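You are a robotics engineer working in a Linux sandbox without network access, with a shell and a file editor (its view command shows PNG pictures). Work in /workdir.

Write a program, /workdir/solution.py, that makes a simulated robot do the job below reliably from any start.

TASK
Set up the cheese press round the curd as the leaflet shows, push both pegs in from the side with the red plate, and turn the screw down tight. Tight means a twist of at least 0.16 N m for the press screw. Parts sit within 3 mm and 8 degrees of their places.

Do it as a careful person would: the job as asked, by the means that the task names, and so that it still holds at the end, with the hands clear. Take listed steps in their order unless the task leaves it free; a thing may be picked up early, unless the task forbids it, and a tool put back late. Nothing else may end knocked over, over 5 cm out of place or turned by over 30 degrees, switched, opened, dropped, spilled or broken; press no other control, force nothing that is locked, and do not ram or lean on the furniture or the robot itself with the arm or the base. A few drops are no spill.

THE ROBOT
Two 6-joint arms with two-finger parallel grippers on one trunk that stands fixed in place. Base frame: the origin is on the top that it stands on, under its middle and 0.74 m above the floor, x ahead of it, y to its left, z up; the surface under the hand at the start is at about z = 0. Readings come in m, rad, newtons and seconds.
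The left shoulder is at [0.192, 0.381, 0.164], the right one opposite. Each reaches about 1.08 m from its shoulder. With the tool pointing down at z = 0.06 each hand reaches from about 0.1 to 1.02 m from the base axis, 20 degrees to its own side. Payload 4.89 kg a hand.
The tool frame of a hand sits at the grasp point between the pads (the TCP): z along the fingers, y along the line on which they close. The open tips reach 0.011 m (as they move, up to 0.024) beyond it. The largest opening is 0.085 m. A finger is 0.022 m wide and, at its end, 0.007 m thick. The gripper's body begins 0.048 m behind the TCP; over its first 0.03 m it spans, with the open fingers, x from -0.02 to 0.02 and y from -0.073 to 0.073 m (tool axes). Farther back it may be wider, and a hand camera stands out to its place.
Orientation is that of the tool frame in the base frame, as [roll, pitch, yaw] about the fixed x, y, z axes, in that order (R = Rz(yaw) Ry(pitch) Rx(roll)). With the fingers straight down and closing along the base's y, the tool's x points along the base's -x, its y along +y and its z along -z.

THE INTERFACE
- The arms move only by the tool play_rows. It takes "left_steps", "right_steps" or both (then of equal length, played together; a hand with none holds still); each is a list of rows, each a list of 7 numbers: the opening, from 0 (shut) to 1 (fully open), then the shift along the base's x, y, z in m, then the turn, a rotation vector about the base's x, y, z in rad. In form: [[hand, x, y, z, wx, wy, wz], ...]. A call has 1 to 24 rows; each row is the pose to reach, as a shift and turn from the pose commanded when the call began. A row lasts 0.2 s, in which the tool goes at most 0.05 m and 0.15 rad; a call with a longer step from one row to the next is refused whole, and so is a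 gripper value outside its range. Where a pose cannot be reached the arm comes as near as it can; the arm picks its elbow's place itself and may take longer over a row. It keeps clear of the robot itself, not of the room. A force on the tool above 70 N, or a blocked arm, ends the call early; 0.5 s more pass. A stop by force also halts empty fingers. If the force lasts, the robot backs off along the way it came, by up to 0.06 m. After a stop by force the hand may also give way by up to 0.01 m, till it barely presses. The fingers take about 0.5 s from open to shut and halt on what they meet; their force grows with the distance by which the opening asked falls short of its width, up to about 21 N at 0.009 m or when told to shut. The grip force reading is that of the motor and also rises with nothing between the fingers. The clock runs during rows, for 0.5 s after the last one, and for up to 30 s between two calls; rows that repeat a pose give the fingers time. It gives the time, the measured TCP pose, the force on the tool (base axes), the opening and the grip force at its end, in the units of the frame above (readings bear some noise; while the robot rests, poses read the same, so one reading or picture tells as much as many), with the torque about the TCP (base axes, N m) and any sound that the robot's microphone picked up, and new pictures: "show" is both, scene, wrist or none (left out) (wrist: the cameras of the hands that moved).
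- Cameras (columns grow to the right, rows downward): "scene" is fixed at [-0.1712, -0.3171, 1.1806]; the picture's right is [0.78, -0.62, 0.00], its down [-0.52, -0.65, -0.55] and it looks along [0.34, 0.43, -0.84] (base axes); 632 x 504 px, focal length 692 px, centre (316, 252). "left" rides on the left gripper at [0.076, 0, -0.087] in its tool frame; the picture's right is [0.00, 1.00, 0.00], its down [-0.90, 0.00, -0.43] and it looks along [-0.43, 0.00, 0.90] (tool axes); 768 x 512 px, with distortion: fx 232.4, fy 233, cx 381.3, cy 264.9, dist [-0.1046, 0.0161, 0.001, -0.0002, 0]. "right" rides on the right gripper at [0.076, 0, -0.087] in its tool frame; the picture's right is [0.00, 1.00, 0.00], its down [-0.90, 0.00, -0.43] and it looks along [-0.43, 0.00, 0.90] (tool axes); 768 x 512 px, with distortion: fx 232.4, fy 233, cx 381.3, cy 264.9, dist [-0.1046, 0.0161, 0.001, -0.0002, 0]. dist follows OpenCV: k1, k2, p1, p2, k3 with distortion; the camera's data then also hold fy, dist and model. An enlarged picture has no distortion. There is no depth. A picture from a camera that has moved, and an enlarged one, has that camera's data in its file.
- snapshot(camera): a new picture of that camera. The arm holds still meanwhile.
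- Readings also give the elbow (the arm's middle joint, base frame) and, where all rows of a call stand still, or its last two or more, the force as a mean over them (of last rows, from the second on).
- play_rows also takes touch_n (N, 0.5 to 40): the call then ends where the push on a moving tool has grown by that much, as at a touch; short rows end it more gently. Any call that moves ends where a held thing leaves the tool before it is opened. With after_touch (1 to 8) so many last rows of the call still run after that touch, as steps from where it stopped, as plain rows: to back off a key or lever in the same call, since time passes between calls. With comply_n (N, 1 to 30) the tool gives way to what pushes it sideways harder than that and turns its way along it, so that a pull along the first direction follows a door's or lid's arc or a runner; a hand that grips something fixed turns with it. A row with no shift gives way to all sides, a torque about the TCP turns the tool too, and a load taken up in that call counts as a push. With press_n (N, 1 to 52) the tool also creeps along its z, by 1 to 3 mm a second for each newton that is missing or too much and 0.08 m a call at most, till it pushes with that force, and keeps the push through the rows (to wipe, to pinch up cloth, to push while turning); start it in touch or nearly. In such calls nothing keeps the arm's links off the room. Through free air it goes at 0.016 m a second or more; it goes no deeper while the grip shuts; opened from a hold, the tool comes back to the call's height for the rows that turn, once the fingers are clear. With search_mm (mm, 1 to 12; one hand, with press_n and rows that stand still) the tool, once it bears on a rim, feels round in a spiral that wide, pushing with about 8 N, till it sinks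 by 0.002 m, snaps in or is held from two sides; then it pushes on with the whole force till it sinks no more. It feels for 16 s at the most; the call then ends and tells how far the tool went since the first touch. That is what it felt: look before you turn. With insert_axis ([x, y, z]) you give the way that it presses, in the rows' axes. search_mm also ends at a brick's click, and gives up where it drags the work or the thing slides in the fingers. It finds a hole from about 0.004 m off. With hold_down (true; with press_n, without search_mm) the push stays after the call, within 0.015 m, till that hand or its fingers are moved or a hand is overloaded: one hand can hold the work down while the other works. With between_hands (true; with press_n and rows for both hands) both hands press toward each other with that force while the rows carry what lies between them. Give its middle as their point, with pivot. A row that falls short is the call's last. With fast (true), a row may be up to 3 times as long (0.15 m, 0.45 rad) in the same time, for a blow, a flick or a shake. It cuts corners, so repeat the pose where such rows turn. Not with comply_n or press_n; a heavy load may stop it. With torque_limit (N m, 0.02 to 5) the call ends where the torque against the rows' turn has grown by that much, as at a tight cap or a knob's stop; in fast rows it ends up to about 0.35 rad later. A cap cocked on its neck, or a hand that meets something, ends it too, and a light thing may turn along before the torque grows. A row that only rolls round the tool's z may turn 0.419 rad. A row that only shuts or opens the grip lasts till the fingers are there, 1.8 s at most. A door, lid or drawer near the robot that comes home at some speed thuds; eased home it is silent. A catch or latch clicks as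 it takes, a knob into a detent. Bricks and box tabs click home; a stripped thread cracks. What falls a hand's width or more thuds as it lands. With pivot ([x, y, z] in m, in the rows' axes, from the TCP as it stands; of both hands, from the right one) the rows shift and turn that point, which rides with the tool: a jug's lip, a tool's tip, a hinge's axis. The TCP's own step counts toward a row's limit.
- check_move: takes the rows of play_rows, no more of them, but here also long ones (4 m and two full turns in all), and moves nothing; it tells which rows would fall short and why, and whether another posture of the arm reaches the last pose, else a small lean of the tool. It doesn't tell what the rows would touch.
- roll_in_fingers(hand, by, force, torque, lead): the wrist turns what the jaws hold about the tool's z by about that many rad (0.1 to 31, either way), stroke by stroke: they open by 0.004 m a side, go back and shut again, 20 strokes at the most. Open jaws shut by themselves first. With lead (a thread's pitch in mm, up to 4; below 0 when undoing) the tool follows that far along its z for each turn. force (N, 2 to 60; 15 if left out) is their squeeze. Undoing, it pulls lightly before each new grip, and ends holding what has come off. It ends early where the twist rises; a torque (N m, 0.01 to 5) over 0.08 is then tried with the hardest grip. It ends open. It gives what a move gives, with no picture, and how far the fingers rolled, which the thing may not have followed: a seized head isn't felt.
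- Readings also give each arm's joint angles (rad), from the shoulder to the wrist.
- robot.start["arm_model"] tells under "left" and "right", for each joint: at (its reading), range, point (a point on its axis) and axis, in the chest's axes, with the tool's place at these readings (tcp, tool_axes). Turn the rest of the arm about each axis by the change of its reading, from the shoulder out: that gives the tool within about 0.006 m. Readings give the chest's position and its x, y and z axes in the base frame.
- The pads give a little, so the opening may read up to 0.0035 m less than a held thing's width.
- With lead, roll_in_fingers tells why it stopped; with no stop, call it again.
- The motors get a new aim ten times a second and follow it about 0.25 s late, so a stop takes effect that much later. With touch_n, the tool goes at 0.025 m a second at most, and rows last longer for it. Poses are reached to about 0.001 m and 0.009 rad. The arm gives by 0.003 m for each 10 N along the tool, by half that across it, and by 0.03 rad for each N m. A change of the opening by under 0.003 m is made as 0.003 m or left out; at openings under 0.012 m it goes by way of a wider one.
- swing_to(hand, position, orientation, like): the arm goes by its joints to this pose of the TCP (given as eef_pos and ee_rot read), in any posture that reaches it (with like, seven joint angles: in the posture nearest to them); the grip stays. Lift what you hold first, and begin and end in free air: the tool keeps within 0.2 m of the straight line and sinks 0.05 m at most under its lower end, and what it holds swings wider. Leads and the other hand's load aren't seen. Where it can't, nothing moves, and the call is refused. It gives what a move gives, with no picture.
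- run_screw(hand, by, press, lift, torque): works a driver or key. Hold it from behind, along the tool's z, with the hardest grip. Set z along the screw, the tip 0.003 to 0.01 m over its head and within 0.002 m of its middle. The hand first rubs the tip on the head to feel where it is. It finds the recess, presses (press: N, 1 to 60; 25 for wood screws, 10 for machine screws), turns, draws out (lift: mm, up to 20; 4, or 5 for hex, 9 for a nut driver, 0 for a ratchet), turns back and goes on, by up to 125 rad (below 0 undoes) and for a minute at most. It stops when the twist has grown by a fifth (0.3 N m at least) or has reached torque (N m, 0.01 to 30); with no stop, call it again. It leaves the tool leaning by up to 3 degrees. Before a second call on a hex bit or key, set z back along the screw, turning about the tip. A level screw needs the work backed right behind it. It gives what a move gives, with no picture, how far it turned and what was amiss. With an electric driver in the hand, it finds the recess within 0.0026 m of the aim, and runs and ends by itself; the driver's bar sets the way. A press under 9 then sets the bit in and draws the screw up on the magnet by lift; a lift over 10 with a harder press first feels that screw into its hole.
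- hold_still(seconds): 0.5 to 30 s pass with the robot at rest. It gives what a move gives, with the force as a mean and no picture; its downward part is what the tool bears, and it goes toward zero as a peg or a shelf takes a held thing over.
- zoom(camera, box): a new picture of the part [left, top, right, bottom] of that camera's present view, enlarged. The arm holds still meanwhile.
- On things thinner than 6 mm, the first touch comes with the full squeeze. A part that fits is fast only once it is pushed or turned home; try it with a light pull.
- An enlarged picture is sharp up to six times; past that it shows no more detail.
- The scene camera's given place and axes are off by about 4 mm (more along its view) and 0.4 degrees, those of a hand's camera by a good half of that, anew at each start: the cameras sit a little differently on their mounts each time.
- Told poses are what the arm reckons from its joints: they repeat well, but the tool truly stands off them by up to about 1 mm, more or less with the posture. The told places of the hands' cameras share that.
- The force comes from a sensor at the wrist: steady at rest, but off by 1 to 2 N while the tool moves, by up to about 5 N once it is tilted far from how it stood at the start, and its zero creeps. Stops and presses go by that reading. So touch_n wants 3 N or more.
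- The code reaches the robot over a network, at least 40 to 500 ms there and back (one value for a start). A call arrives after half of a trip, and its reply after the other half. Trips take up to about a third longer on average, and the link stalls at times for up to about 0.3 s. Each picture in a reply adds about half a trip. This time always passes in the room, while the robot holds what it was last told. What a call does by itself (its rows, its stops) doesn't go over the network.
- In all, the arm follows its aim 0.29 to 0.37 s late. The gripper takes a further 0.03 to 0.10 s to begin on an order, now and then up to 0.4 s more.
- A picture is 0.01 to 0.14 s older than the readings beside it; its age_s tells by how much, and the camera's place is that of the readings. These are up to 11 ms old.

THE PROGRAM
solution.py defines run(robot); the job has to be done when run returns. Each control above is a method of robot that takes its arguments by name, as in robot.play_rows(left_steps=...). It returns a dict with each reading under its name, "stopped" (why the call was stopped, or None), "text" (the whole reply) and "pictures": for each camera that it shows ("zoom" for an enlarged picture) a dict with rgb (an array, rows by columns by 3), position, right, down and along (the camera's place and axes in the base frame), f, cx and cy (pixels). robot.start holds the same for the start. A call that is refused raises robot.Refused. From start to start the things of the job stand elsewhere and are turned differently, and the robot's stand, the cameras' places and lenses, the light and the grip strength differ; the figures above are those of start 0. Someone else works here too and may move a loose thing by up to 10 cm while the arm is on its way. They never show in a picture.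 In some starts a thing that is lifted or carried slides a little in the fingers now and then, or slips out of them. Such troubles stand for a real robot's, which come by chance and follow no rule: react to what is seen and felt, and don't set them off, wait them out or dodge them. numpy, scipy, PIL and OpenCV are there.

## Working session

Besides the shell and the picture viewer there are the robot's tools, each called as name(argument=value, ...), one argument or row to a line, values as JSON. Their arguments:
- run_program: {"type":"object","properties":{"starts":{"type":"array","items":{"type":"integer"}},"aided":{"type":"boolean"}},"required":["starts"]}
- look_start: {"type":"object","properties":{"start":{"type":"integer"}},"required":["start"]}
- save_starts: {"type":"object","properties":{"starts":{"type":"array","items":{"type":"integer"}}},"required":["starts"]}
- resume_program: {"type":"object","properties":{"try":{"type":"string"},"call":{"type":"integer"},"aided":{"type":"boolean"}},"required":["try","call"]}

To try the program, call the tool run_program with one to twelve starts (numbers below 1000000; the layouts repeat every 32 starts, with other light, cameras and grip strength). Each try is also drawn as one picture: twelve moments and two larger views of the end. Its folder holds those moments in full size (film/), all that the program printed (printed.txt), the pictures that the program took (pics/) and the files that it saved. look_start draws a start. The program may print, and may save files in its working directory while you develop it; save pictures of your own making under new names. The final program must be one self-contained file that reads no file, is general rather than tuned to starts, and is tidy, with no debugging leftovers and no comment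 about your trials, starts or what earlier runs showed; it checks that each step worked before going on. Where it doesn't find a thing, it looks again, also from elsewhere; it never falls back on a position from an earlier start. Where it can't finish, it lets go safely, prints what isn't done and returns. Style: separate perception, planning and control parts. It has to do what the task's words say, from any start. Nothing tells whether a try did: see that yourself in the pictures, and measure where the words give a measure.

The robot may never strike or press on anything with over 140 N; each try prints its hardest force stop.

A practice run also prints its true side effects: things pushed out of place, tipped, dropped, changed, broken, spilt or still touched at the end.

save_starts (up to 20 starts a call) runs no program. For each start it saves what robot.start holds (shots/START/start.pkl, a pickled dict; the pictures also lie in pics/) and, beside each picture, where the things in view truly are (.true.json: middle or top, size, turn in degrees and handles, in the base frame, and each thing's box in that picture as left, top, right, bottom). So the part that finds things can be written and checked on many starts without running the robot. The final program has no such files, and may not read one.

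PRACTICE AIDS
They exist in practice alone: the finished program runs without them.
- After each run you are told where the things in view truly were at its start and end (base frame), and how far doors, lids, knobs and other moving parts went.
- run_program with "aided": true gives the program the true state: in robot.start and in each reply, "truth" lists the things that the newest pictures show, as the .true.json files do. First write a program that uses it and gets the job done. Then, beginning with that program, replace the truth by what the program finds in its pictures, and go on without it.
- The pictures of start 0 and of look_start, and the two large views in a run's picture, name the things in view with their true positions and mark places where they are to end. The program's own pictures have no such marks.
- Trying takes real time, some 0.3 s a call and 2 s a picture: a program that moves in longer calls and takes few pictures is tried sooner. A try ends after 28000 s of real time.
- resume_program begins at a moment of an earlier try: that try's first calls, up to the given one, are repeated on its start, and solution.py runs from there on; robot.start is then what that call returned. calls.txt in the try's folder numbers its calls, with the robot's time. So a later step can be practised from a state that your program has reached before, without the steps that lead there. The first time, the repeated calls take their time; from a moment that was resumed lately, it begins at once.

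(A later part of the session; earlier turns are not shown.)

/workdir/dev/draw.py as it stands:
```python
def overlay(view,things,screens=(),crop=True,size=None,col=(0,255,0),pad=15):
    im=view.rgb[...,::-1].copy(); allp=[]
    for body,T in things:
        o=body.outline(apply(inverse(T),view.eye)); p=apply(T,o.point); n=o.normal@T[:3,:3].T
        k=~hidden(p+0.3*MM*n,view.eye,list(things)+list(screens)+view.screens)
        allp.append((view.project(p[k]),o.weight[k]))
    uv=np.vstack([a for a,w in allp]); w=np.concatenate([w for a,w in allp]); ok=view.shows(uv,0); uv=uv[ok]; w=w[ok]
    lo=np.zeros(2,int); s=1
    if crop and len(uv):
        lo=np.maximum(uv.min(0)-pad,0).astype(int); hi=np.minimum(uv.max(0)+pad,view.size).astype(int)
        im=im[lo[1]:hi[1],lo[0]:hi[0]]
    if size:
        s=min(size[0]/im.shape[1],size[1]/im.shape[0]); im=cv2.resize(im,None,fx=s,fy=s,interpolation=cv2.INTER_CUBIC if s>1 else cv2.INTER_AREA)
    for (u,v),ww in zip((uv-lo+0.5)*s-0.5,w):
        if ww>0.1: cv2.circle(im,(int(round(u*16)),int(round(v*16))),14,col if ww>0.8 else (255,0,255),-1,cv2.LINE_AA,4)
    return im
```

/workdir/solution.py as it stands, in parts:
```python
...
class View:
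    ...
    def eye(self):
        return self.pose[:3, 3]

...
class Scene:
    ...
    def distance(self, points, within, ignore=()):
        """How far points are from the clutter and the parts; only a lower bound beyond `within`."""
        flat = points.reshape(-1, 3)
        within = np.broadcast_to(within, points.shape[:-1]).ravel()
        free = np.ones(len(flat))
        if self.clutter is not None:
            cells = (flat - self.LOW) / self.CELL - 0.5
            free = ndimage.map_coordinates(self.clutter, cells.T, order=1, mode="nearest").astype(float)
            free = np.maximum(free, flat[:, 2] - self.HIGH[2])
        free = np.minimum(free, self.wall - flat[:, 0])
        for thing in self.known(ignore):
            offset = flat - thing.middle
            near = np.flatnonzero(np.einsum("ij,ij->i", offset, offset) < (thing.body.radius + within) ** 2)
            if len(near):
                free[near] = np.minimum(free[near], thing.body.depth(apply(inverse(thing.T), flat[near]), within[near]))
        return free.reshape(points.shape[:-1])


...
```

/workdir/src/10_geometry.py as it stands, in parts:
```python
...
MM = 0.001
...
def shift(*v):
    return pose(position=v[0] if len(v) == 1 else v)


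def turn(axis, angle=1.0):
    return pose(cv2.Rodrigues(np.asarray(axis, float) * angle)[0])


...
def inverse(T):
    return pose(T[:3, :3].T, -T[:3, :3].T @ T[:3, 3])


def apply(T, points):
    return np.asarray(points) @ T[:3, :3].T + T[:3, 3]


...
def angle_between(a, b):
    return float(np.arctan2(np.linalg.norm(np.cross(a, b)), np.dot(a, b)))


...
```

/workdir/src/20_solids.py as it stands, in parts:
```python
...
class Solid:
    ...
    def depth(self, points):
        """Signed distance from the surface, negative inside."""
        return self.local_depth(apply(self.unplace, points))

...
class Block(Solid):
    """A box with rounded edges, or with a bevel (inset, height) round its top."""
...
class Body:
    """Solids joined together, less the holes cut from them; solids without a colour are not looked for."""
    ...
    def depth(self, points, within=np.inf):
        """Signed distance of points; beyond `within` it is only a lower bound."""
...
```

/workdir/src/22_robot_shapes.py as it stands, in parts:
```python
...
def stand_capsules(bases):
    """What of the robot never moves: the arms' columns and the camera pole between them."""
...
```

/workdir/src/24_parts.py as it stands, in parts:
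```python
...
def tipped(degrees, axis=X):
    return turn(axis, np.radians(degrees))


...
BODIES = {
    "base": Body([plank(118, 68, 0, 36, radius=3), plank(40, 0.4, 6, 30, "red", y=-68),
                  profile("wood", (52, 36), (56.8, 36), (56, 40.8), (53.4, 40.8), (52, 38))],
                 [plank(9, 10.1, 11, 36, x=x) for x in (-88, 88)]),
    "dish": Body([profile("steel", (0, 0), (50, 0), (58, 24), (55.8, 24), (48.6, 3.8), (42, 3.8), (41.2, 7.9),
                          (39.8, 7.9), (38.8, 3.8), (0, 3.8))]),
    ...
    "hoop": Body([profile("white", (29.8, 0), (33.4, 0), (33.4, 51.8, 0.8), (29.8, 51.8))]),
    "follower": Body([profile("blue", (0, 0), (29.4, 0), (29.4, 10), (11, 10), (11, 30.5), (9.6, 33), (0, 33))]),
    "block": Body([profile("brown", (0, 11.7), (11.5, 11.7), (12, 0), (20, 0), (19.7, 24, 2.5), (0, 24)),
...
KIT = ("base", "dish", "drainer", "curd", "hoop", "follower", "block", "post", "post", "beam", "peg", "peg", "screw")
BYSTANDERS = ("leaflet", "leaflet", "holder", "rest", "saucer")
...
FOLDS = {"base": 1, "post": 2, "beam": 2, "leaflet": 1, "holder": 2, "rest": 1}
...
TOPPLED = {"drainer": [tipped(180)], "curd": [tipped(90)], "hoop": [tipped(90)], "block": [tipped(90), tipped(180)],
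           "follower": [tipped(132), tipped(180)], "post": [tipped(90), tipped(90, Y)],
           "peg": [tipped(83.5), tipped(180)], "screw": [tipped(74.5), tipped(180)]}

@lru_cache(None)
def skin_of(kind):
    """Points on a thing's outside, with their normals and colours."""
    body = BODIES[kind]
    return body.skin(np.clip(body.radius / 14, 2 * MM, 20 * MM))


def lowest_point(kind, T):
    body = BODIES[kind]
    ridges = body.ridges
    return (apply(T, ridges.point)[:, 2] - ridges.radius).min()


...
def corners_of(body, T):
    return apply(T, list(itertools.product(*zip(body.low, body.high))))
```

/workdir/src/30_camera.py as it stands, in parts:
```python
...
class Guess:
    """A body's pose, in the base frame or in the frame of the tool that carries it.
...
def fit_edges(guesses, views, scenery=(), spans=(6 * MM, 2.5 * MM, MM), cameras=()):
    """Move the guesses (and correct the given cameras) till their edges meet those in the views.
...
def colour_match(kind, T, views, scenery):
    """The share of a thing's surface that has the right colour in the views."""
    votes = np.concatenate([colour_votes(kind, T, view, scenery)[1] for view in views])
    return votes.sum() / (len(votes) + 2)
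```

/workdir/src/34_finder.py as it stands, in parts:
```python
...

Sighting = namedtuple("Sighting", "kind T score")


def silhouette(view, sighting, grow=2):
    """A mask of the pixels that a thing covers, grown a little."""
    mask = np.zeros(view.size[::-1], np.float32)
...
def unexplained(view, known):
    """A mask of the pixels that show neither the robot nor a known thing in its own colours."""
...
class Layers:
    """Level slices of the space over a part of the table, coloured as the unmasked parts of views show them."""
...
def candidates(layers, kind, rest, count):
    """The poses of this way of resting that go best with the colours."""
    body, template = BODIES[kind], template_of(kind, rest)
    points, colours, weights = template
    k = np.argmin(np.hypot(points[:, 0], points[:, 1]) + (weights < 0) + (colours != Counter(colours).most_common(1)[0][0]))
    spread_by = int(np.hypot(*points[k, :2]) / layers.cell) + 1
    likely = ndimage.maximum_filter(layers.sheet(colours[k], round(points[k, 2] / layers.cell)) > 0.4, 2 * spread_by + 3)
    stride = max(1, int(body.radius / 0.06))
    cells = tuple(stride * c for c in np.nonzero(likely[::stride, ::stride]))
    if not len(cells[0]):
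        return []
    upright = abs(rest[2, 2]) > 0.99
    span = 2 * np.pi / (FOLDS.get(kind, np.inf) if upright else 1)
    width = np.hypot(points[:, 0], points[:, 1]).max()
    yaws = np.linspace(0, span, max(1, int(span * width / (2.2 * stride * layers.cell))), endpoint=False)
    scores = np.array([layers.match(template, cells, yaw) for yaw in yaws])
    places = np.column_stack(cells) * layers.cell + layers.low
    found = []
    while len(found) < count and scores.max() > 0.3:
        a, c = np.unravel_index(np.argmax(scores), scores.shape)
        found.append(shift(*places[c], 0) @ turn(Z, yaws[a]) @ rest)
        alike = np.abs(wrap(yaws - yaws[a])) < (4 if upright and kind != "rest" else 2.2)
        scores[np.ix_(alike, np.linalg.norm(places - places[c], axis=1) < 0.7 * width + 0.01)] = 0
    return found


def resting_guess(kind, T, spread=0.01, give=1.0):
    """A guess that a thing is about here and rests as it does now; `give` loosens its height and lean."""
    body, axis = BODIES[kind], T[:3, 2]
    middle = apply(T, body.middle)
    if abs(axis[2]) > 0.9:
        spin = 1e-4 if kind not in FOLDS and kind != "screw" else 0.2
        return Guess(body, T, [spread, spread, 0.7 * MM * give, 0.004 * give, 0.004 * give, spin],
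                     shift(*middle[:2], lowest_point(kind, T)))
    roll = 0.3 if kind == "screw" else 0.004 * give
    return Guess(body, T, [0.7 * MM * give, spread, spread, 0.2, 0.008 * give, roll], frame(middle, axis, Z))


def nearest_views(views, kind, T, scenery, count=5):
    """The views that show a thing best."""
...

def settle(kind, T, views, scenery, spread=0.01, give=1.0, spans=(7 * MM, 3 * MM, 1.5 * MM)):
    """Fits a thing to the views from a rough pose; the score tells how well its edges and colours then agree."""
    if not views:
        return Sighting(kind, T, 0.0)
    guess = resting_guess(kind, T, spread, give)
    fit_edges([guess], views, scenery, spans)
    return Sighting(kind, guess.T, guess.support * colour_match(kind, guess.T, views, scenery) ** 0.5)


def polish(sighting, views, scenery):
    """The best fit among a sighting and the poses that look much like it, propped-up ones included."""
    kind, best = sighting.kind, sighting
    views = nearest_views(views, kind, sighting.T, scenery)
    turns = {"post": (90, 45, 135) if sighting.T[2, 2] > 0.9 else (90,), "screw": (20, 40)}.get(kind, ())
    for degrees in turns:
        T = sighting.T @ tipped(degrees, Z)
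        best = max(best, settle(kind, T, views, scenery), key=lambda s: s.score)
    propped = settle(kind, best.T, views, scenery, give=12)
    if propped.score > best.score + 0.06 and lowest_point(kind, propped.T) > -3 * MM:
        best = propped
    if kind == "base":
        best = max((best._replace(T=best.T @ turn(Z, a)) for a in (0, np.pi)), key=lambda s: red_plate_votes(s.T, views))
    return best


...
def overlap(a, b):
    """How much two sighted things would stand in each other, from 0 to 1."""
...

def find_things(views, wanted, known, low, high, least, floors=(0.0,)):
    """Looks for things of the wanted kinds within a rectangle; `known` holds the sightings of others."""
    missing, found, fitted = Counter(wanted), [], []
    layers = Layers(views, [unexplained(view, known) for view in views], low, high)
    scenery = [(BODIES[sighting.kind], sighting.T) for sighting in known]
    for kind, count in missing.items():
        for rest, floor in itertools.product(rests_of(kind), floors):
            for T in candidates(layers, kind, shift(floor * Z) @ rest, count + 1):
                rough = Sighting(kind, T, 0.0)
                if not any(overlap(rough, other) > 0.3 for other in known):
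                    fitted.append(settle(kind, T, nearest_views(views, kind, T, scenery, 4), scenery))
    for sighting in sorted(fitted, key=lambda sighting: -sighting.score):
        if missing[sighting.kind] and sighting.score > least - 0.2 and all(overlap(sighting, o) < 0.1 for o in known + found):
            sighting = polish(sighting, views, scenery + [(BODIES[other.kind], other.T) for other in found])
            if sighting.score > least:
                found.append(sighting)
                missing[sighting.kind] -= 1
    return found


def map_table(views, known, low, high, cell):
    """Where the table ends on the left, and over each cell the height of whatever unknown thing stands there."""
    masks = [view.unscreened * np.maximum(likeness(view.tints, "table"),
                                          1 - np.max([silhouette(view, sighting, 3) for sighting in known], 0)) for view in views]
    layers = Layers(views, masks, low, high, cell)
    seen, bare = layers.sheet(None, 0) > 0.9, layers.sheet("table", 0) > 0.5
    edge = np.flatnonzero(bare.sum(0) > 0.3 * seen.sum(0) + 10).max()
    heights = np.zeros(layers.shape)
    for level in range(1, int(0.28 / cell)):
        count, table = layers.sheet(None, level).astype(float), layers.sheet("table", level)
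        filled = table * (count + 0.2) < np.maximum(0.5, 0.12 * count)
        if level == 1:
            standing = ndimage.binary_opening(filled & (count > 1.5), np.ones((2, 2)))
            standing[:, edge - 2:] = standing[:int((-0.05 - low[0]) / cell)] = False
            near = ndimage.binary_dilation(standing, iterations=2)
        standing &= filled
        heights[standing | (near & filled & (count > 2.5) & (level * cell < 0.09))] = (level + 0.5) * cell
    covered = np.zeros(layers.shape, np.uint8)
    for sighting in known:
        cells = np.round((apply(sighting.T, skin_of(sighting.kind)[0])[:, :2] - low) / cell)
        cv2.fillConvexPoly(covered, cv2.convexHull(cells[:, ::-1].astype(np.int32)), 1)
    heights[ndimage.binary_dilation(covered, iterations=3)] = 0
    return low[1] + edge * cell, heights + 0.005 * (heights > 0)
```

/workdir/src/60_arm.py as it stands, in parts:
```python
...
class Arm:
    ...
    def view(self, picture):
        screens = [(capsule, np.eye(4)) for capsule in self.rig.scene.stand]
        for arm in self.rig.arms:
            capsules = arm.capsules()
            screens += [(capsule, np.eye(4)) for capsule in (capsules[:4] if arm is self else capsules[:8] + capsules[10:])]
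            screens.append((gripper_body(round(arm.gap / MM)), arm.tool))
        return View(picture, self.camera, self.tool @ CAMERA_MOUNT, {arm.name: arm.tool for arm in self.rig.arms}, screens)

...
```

View /workdir/viz/a.png

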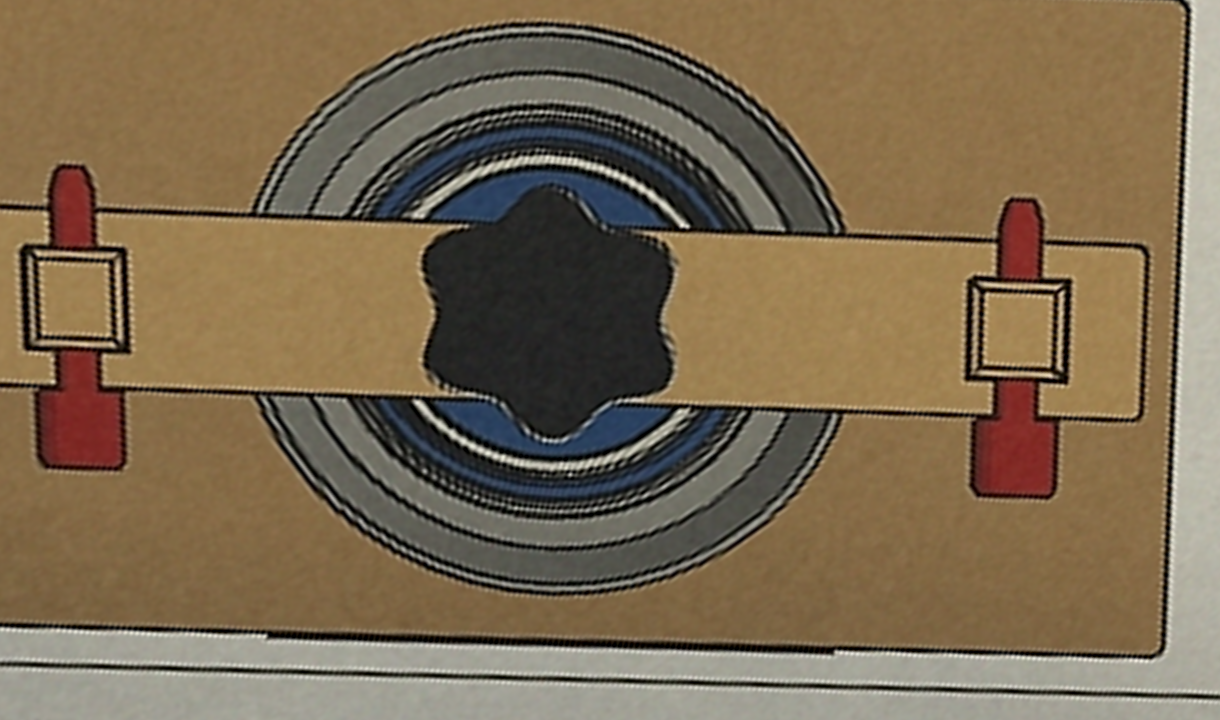

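```bash
cd /workdir && head -12 runs/014_start14/calls.txt | cut -c1-200; sed -n 180,190p runs/014_start14/calls.txt | cut -c1-200; cat dev/load.py; grep -n "rolled" -A1 runs/019_start14/printed.txt | cut -c1-600 | head; grep -n "class\|def begin" -A12 runs/014_start14/solution.py | sed -n '/class Spy\|class Rec\|class Count\|class Wrap/,+40p' | head -60
```

```text
1 6.5 s play_rows
2 11.3 s play_rows
3 11.4 s zoom
4 11.5 s zoom
5 15.4 s play_rows
6 15.5 s zoom
7 20.8 s play_rows
8 25.4 s play_rows
9 25.5 s zoom
10 29.5 s play_rows
11 29.6 s zoom
12 32.6 s play_rows
180 275.0 s play_rows
181 276.6 s play_rows
182 278.8 s play_rows
183 278.9 s zoom
184 281.4 s play_rows
185 284.2 s play_rows
186 284.3 s zoom
187 286.0 s play_rows
188 286.1 s zoom
189 288.4 s play_rows
190 290.2 s play_rows
import glob,sys,os
def load(ns, upto=99, root='/workdir/src'):
    for f in sorted(glob.glob(root+'/*.py')):
        if int(os.path.basename(f)[:2])<=upto:
            exec(compile(open(f).read(),f,'exec'),ns)
1:[302 630.6] rolled: stop=the twist at the wrist rose to the torque asked for gap=64.1 gf=0.1 F=[0.0, 1.2, -0.6] M=[-0.16, 0.0, 0.0] pos=[336.3 225.3 217.1] fingers rolled: 6.301 strokes: 5
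2:{'stopped': 'the twist at the wrist rose to the torque asked for', 'clock': 630.6, 'fingers rolled': 6.301, 'strokes': 5, 'pictures': {}}
3-   truth [('llower', [0.336, 0.226, 0.097], 17.0, 0), (' block', [0.336, 0.226, 0.115], 167.0, 0), ('s beam', [0.337, 0.225, 0.169], -87.0, 0), (' screw', [0.337, 0.225, 0.173], 83.0, 0)]
1288:class Counted:
1289-    """robot proxy that numbers calls and writes a checkpoint before each"""
1290-    def __init__(self,robot,n=0): self.__dict__.update(robot=robot,n=n,rig=None,truth=[],Refused=robot.Refused,start=robot.start)
1291-    def __getattr__(self,name):
1292-        f=getattr(self.robot,name)
1293-        def g(**kw):
1294-            if self.rig is not None: pickle.dump(snapshot_state(self.rig),open(f'ck{self.n:03d}.pkl','wb'))
1295-            self.n+=1
1296-            r=f(**kw)
1297-            if r.get('truth'): self.truth=r['truth']
1298-            return r
1299-        return g
1300-def snapshot_state(rig):
--
1304:def begin(robot,resume=None):
1305-    if resume is None:
1306-        r=Counted(robot); rig=Rig(r); fill_from_truth(rig.scene,robot.start['truth']); start=dict(robot.start)
1307-    else:
1308-        d=f'/workdir/runs/{resume[0]}/'; start,heights=pickle.load(open(d+'first.pkl','rb')); ck=pickle.load(open(d+f'ck{resume[1]:03d}.pkl','rb'))
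1309-        r=Counted(robot,resume[1]); r.start={**ck['state'],**robot.start,'pictures':start['pictures']}; rig=Rig(r); rig.scene.set_clutter(heights)
1310-        for n,t in ck['things'].items(): rig.scene[n].__dict__.update(t)
1311-        for a,c in zip(rig.arms,ck['arms']):
1312-            a.camera.correction=c['corr']; a.aim=c['aim']; a.opening=c['opening']; a.load=c['load'] and Load(rig.scene[c['load'][0]],*c['load'][1:])
1313-    pickle.dump((start,rig.scene.heights),open('first.pkl','wb')); r.rig=rig
1314-    return rig
1315-
1316-
```

```bash
cd /workdir && python - <<'EOF'
import re
def sub(f,a,b,n=1):
    s=open(f).read(); assert s.count(a)>=1,(f,a); open(f,'w').write(s.replace(a,b) if n==0 else s.replace(a,b,n))

# ---- finder: base never leans; helpers for held parts and leaning things
sub('src/34_finder.py','''        spin = 1e-4 if kind not in FOLDS and kind != "screw" else 0.2
        return Guess(body, T, [spread, spread, 0.7 * MM * give, 0.004 * give, 0.004 * give, spin],
                     shift(*middle[:2], lowest_point(kind, T)))''','''        spin = 1e-4 if kind not in FOLDS and kind != "screw" else 0.2
        lean = 1e-5 if kind == "base" else 0.004 * give
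        return Guess(body, T, [spread, spread, 0.7 * MM * give, lean, lean, spin], shift(*middle[:2], lowest_point(kind, T)))''')
sub('src/34_finder.py','''def settle(kind, T, views, scenery, spread=0.01, give=1.0, spans=(7 * MM, 3 * MM, 1.5 * MM)):
    """Fits a thing to the views from a rough pose; the score tells how well its edges and colours then agree."""
    if not views:
        return Sighting(kind, T, 0.0)
    guess = resting_guess(kind, T, spread, give)
    fit_edges([guess], views, scenery, spans)
    return Sighting(kind, guess.T, guess.support * colour_match(kind, guess.T, views, scenery) ** 0.5)
''','''def judge(kind, guess, views, scenery, spans):
    """Fits a guess to the views; the score tells how well the thing's edges and colours then agree."""
    if not views:
        return Sighting(kind, guess.T, 0.0)
    fit_edges([guess], views, scenery, spans)
    return Sighting(kind, guess.T, guess.support * colour_match(kind, guess.T, views, scenery) ** 0.5)


def settle(kind, T, views, scenery, spread=0.01, give=1.0):
    """Fits a resting thing to the views, from a pose that is off by about `spread`."""
    spans = (7 * MM, 3 * MM, 1.5 * MM) if spread > 5 * MM else (2 * spread + MM, 2 * MM, MM)
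    return judge(kind, resting_guess(kind, T, spread, give), views, scenery, spans)


def best_of(sightings):
    return max(sightings, key=lambda sighting: sighting.score)


def fit_held(kind, T, tool, views, scenery):
    """Fits a part that was held at the pose T; it may since have slid or swung between the fingers."""
    pads = tool @ shift(0, 0, 0.01)
    doubt = np.array([2 * MM, 0.5 * MM, MM, 0.008, 0.04, 0.02])

    def fit(start, loose=1.0, spans=(4 * MM, 2 * MM, MM)):
        return judge(kind, Guess(BODIES[kind], start, loose * doubt, pads), views, scenery, spans)

    best = fit(T)
    if kind == "screw" and best.score < SURE:
        best = best_of([best] + [fit(T @ tipped(degrees, Z)) for degrees in (15, 30, 45)])
    if best.score < SURE:
        slides = [shift(MM * np.array(v)) for v in ((0, 0, 0), (0, 0, 6), (0, 0, 13), (7, 0, 0), (-7, 0, 0))]
        swings = [turn(Y, angle) for angle in (0.07, -0.07, 0.16, -0.16, 0.3, -0.3)]
        other = best_of(fit(pads @ slip @ inverse(pads) @ T, 3.0, (7 * MM, 3 * MM)) for slip in slides + swings)
        other = fit(other.T)
        best = other if other.score > best.score + 0.05 else best
    return best
''')
sub('src/34_finder.py','''Sighting = namedtuple("Sighting", "kind T score")
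''','''Sighting = namedtuple("Sighting", "kind T score")

# A sighting with a score over SURE needs no second thought; one under DOUBTFUL is not believed.
SURE, DOUBTFUL = 0.75, 0.5
''')
sub('src/34_finder.py','''        best = max(best, settle(kind, T, views, scenery), key=lambda s: s.score)''','''        best = best_of([best, settle(kind, T, views, scenery)])''')
EOF
cat > src/40_scene.py <<'EOF'
# ======================================================================================
# Perception: what is known of the table
# ======================================================================================

OPEN_PADS = Body([Block((-0.011, 0.04255, -0.027), (0.011, 0.04915, 0.0104), place=turn(Z, a)) for a in (0, np.pi)],
                 spacing=1.5 * MM)


class Thing:
    """A thing of a known kind. T is its pose, or None while it is in a hand or its whereabouts are unknown.

    A part that sits in the press is `fitted`; `side` then tells the two posts and the two pegs apart."""

    def __init__(self, kind):
        self.kind, self.body = kind, BODIES[kind]
        self.T, self.held, self.fitted, self.side = None, False, False, 0

    @property
    def middle(self):
        return apply(self.T, self.body.middle)

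    @property
    def corners(self):
        return corners_of(self.body, self.T)


class Scene:
    """The kit's parts, the other known things, and a map of whatever else stands on the table."""

    LOW, HIGH, CELL = np.array([-0.1, -0.95, 0.0]), np.array([0.7, 0.9, 0.4]), 0.005
    WALL = 0.715

    def __init__(self, bases):
        self.parts = [Thing(kind) for kind in KIT]
        self.bystanders = [Thing(kind) for kind in BYSTANDERS]
        self.base = self.parts[0]
        self.stand = stand_capsules(bases)
        self.left_edge = 0.45
        self.heights = self.clutter = None

    def known(self, ignore=()):
        return [thing for thing in self.parts + self.bystanders if thing.T is not None and thing not in ignore]

    def scenery(self, ignore=()):
        return [(thing.body, thing.T) for thing in self.known(ignore)]

    def of_kind(self, *kinds):
        return [thing for thing in self.parts + self.bystanders if thing.kind in kinds]

    def missing(self):
        return [part for part in self.parts if part.T is None and not part.held]

    def loose(self):
        return [part for part in self.parts[1:] if part.T is not None and not part.fitted]

    def fitted(self, kind, side=0):
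        return next((part for part in self.parts if part.fitted and part.kind == kind and part.side == side), None)

    def press(self):
        return [self.base] + [part for part in self.parts if part.fitted]

    def move_press(self, T):
        """Puts the base at a new pose, together with all that sits on it."""
        change = T @ inverse(self.base.T)
        for part in self.press():
            part.T = change @ part.T

    def distance(self, points, within, ignore=()):
        """How far points are from things, the wall and the doorway beside the table; a lower bound beyond `within`."""
        flat = points.reshape(-1, 3)
        within = np.broadcast_to(within, points.shape[:-1]).ravel()
        free = np.minimum(self.WALL - flat[:, 0], np.maximum(flat[:, 0] - 0.03, self.left_edge + 0.12 - flat[:, 1]))
        low = np.flatnonzero(flat[:, 2] < 0.29 + within)
        if self.clutter is not None:
            cells = (flat[low] - self.LOW) / self.CELL
            free[low] = np.minimum(free[low], ndimage.map_coordinates(self.clutter, cells.T, order=1, mode="nearest"))
        for thing in self.known(ignore):
            offset = flat[low] - thing.middle
            near = low[np.einsum("ij,ij->i", offset, offset) < (thing.body.radius + within[low]) ** 2]
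            if len(near):
                free[near] = np.minimum(free[near], thing.body.depth(apply(inverse(thing.T), flat[near]), within[near]))
        return free.reshape(points.shape[:-1])

    # ---- finding things anew

    def find(self, things, views, least, low=LOW, high=HIGH, propped=False):
        """Looks in the views for those of the things whose whereabouts are unknown."""
        things = [thing for thing in things if thing.T is None and not thing.held]
        kinds = [thing.kind for thing in things]
        for sighting in find_things(views, kinds, self.known(), low[:2], high[:2], least, propped) if things else ():
            next(thing for thing in things if thing.kind == sighting.kind and thing.T is None).T = sighting.T

    def take_stock(self, views):
        """Finds all things in views of the whole table: first the plainest, which serve to align the cameras."""
        for thing in self.known():
            thing.T = None
        self.find(self.of_kind("base", "hoop", "dish", "drainer", "holder", "saucer"), views, 0.58)
        landmarks = {thing: resting_guess(thing.kind, thing.T) for thing in self.known()}
        if len(landmarks) > 2:
            fit_edges(list(landmarks.values()), views, (), (5 * MM, 2.5 * MM, 1.5 * MM), list({view.camera for view in views}))
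        for thing, guess in landmarks.items():
            thing.T = guess.T
        self.find(self.of_kind("leaflet", "beam", "base"), views, 0.55)
        for least in (0.65, 0.52):
            self.find(self.parts + self.bystanders, views, least)
        self.map_rest(views)

    def map_rest(self, views):
        """Maps the table's left edge and all that is not among the known things."""
        self.left_edge, heights = map_table(views, self.known(), self.LOW[:2], self.HIGH[:2], self.CELL)
        self.set_clutter(heights)

    def set_clutter(self, heights):
        """Takes heights over the table's cells as obstacles, except where known things stand."""
        covered = np.zeros(heights.shape, np.uint8)
        for thing in self.known():
            cells = np.round((apply(thing.T, skin_of(thing.kind)[0]) - self.LOW) / self.CELL).astype(np.int32)
            cv2.fillConvexPoly(covered, cv2.convexHull(cells[:, [1, 0]].copy()), 1)
        self.heights = np.where(ndimage.binary_dilation(covered, iterations=3), 0, heights)
        solid = np.arange(0, self.HIGH[2], self.CELL) < self.heights[..., None]
        self.clutter = ((ndimage.distance_transform_edt(~solid) - 0.5) * self.CELL).astype(np.float32) if solid.any() else None

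    # ---- keeping known things up to date

    def refit(self, thing, views, spread=0.01, give=1.0, load=(), least=DOUBTFUL):
        """Fits a thing from its last pose, keeps the result if it is believable, and gives its score."""
        give *= 6 if leans(thing.kind, thing.T) and not thing.fitted else 1
        sighting = settle(thing.kind, thing.T, views, self.scenery([thing]) + list(load), spread, give)
        if sighting.score > least:
            if thing is self.base:
                self.move_press(sighting.T)
            thing.T = sighting.T
        return sighting.score

    def relocate(self, thing, views):
        """Looks for a loose thing at and near its last pose; tells whether it was found."""
        options = [polish(Sighting(thing.kind, thing.T, self.refit(thing, views, least=1.0)), views, self.scenery([thing]))]
        options += find_things(views, [thing.kind], self.known([thing]), thing.middle[:2] - 0.25, thing.middle[:2] + 0.25, DOUBTFUL)
        best = best_of(options)
        if best.score > DOUBTFUL:
            thing.T = best.T
        return best.score > DOUBTFUL

    def relocate_press(self, views, load=()):
        """Looks for the base, with all that sits on it, at and near its last pose; tells whether it was found."""
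        last, others = self.base.T, self.known(self.press())
        riders = [(part.body, inverse(last) @ part.T) for part in self.press()[1:]]
        layers = Layers(views, [unexplained(view, others) for view in views], last[:2, 3] - 0.3, last[:2, 3] + 0.3)

        def fit(T):
            for spread in (0.01, 0.003):
                scenery = self.scenery(self.press()) + list(load) + [(body, T @ rider) for body, rider in riders]
                sighting = settle("base", T, views, scenery, spread)
                T = sighting.T
            return sighting

        starts = [T if T[:3, 0] @ last[:3, 0] > 0 else T @ turn(Z, np.pi) for T in candidates(layers, "base", rests_of("base")[0], 4)]
        best = best_of(fit(T) for T in [last] + starts)
        if best.score > DOUBTFUL:
            self.move_press(best.T)
        return best.score > DOUBTFUL

    def calibrate(self, camera, carrier, views):
        """Fits a camera's mount to views of the base and of the open pads; tells whether the result is sound."""
        before = camera.correction
        base = resting_guess("base", self.base.T)
        pads = Guess(OPEN_PADS, np.eye(4), [0.4 * MM, 0.1 * MM, 0.5 * MM, 0.002, 0.002, 0.002], np.eye(4), carrier)
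        fit_edges([base, pads], views, self.scenery([self.base]), (6 * MM, 3 * MM, 1.5 * MM, MM, 0.6 * MM), [camera])
        if base.support < SURE:
            camera.correction = before
            return False
        self.move_press(base.T)
        return True

    def review(self, views, low=LOW, high=HIGH):
        """Brings up to date what fresh views show of a region: things may have been moved, knocked or dropped."""
        def showing(thing):
            near = nearest_views(views, thing.kind, thing.T, self.scenery([thing]), 4)
            return near if len(near) > 1 and np.all((thing.middle > low) & (thing.middle < high)) else []

        def colours_agree(thing, least):
            return colour_match(thing.kind, thing.T, showing(thing), self.scenery([thing])) > least

        if self.base.T is not None and showing(self.base) and self.refit(self.base, showing(self.base), 0.003, least=SURE) < SURE:
            self.relocate_press(views)
        for part in self.press()[:0:-1]:
            covered = part.kind in ("drainer", "curd", "follower") and part is not self.press()[-1]
            if not covered and showing(part) and not colours_agree(part, 0.25):
                part.T, part.fitted = None, False
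        doubted = {}
        for thing in self.known(self.press()):
            if showing(thing) and self.refit(thing, showing(thing)) < 0.6:
                doubted[thing] = thing.T if colours_agree(thing, 0.5) else None
                thing.T = None
        for least, propped in ((0.65, False), (0.6, True), (0.52, False)):
            self.find(self.missing() + [thing for thing in doubted if thing in self.bystanders], views, least, low, high, propped)
        for thing, T in doubted.items():
            if thing.T is None and T is not None and all(overlap(Sighting(thing.kind, T, 0), o) < 0.1 for o in self.known()):
                thing.T = T
        if self.heights is not None:
            self.set_clutter(self.heights)
EOF
python - <<'EOF'
def sub(f,a,b):
    s=open('/workdir/'+f).read(); assert s.count(a)==1,(f,a,s.count(a)); open('/workdir/'+f,'w').write(s.replace(a,b))
sub('src/34_finder.py','''    covered = np.zeros(layers.shape, np.uint8)
    for sighting in known:
        cells = np.round((apply(sighting.T, skin_of(sighting.kind)[0])[:, :2] - low) / cell)
        cv2.fillConvexPoly(covered, cv2.convexHull(cells[:, ::-1].astype(np.int32)), 1)
    heights[ndimage.binary_dilation(covered, iterations=3)] = 0
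''','')
sub('src/34_finder.py','''def find_things(views, wanted, known, low, high, least, floors=(0.0,)):
    """Looks for things of the wanted kinds within a rectangle; `known` holds the sightings of others."""''','''def find_things(views, wanted, known, low, high, least, propped=False):
    """Looks for things of the wanted kinds within a rectangle, flat on the table or else propped up on the known ones."""''')
sub('src/34_finder.py','''        for rest, floor in itertools.product(rests_of(kind), floors):
            for T in candidates(layers, kind, shift(floor * Z) @ rest, count + 1):
                rough = Sighting(kind, T, 0.0)
                if not any(overlap(rough, other) > 0.3 for other in known):
                    fitted.append(settle(kind, T, nearest_views(views, kind, T, scenery, 4), scenery))
''','''        rough = [sighting for rest in (perches_of(kind) if propped else rests_of(kind))
                 for sighting in candidates(layers, kind, rest, count + 1)]
        rough = (s for s in sorted(rough, key=lambda s: -s.score) if not any(overlap(s, other) > 0.3 for other in known))
        for _, T, _ in itertools.islice(rough, 16):
            fitted.append(settle(kind, T, nearest_views(views, kind, T, scenery, 4), scenery, give=30 if propped else 1))
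''')
sub('src/34_finder.py','''        found.append(shift(*places[c], 0) @ turn(Z, yaws[a]) @ rest)''','''        found.append(Sighting(kind, shift(*places[c], 0) @ turn(Z, yaws[a]) @ rest, scores[a, c]))''')
sub('src/34_finder.py','''    """The poses of this way of resting that go best with the colours."""''','''    """Rough sightings: the poses of this way of resting that go best with the colours."""''')
sub('src/40_scene.py','''        starts = [T if T[:3, 0] @ last[:3, 0] > 0 else T @ turn(Z, np.pi) for T in candidates(layers, "base", rests_of("base")[0], 4)]
''','''        starts = [T if T[:3, 0] @ last[:3, 0] > 0 else T @ turn(Z, np.pi)
                  for _, T, _ in candidates(layers, "base", rests_of("base")[0], 4)]
''')
sub('src/24_parts.py','''@lru_cache(None)
def rests_of(kind):
    """The poses in which a thing rests on the plane z = 0 with its middle over the origin."""
    centred = [R @ shift(-BODIES[kind].middle) for R in [np.eye(4)] + TOPPLED.get(kind, [])]
    return [shift(-lowest_point(kind, T) * Z) @ T for T in centred]
''','''def set_down(kind, R, floor=0.0):
    """The pose of a thing so turned, with its middle over the origin and its lowest point on a floor."""
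    T = R @ shift(-BODIES[kind].middle)
    return shift((floor - lowest_point(kind, T)) * Z) @ T


@lru_cache(None)
def rests_of(kind):
    """The poses in which a thing rests on the bare table."""
    return [set_down(kind, R) for R in [np.eye(4)] + TOPPLED.get(kind, [])]


@lru_cache(None)
def perches_of(kind):
    """Poses, roughly, in which a thing that has fallen may lie on other things or lean against them."""
    if kind not in KIT[1:]:
        return []
    turns = [np.eye(4)] + TOPPLED.get(kind, [])
    slopes = [tipped(slope, Y if kind == "beam" else X) @ R for slope in (-50, -32, -15, 15, 32, 50) for R in turns[:3]]
    return ([set_down(kind, R, floor) for floor in (0.018, 0.038, 0.06, 0.085) for R in turns]
            + [set_down(kind, R, floor) for floor in (0.0, 0.036) for R in slopes])


def leans(kind, T):
    """Whether a thing stands otherwise than it would on a level surface."""
    def slant(P):
        return np.abs(P[2, :3]) if kind in FOLDS else np.array([np.hypot(P[2, 0], P[2, 1]), P[2, 2], 0])

    return min(angle_between(slant(T), slant(rest)) for rest in rests_of(kind)) > 0.05
''')
EOF
```

```text
(no output)
```

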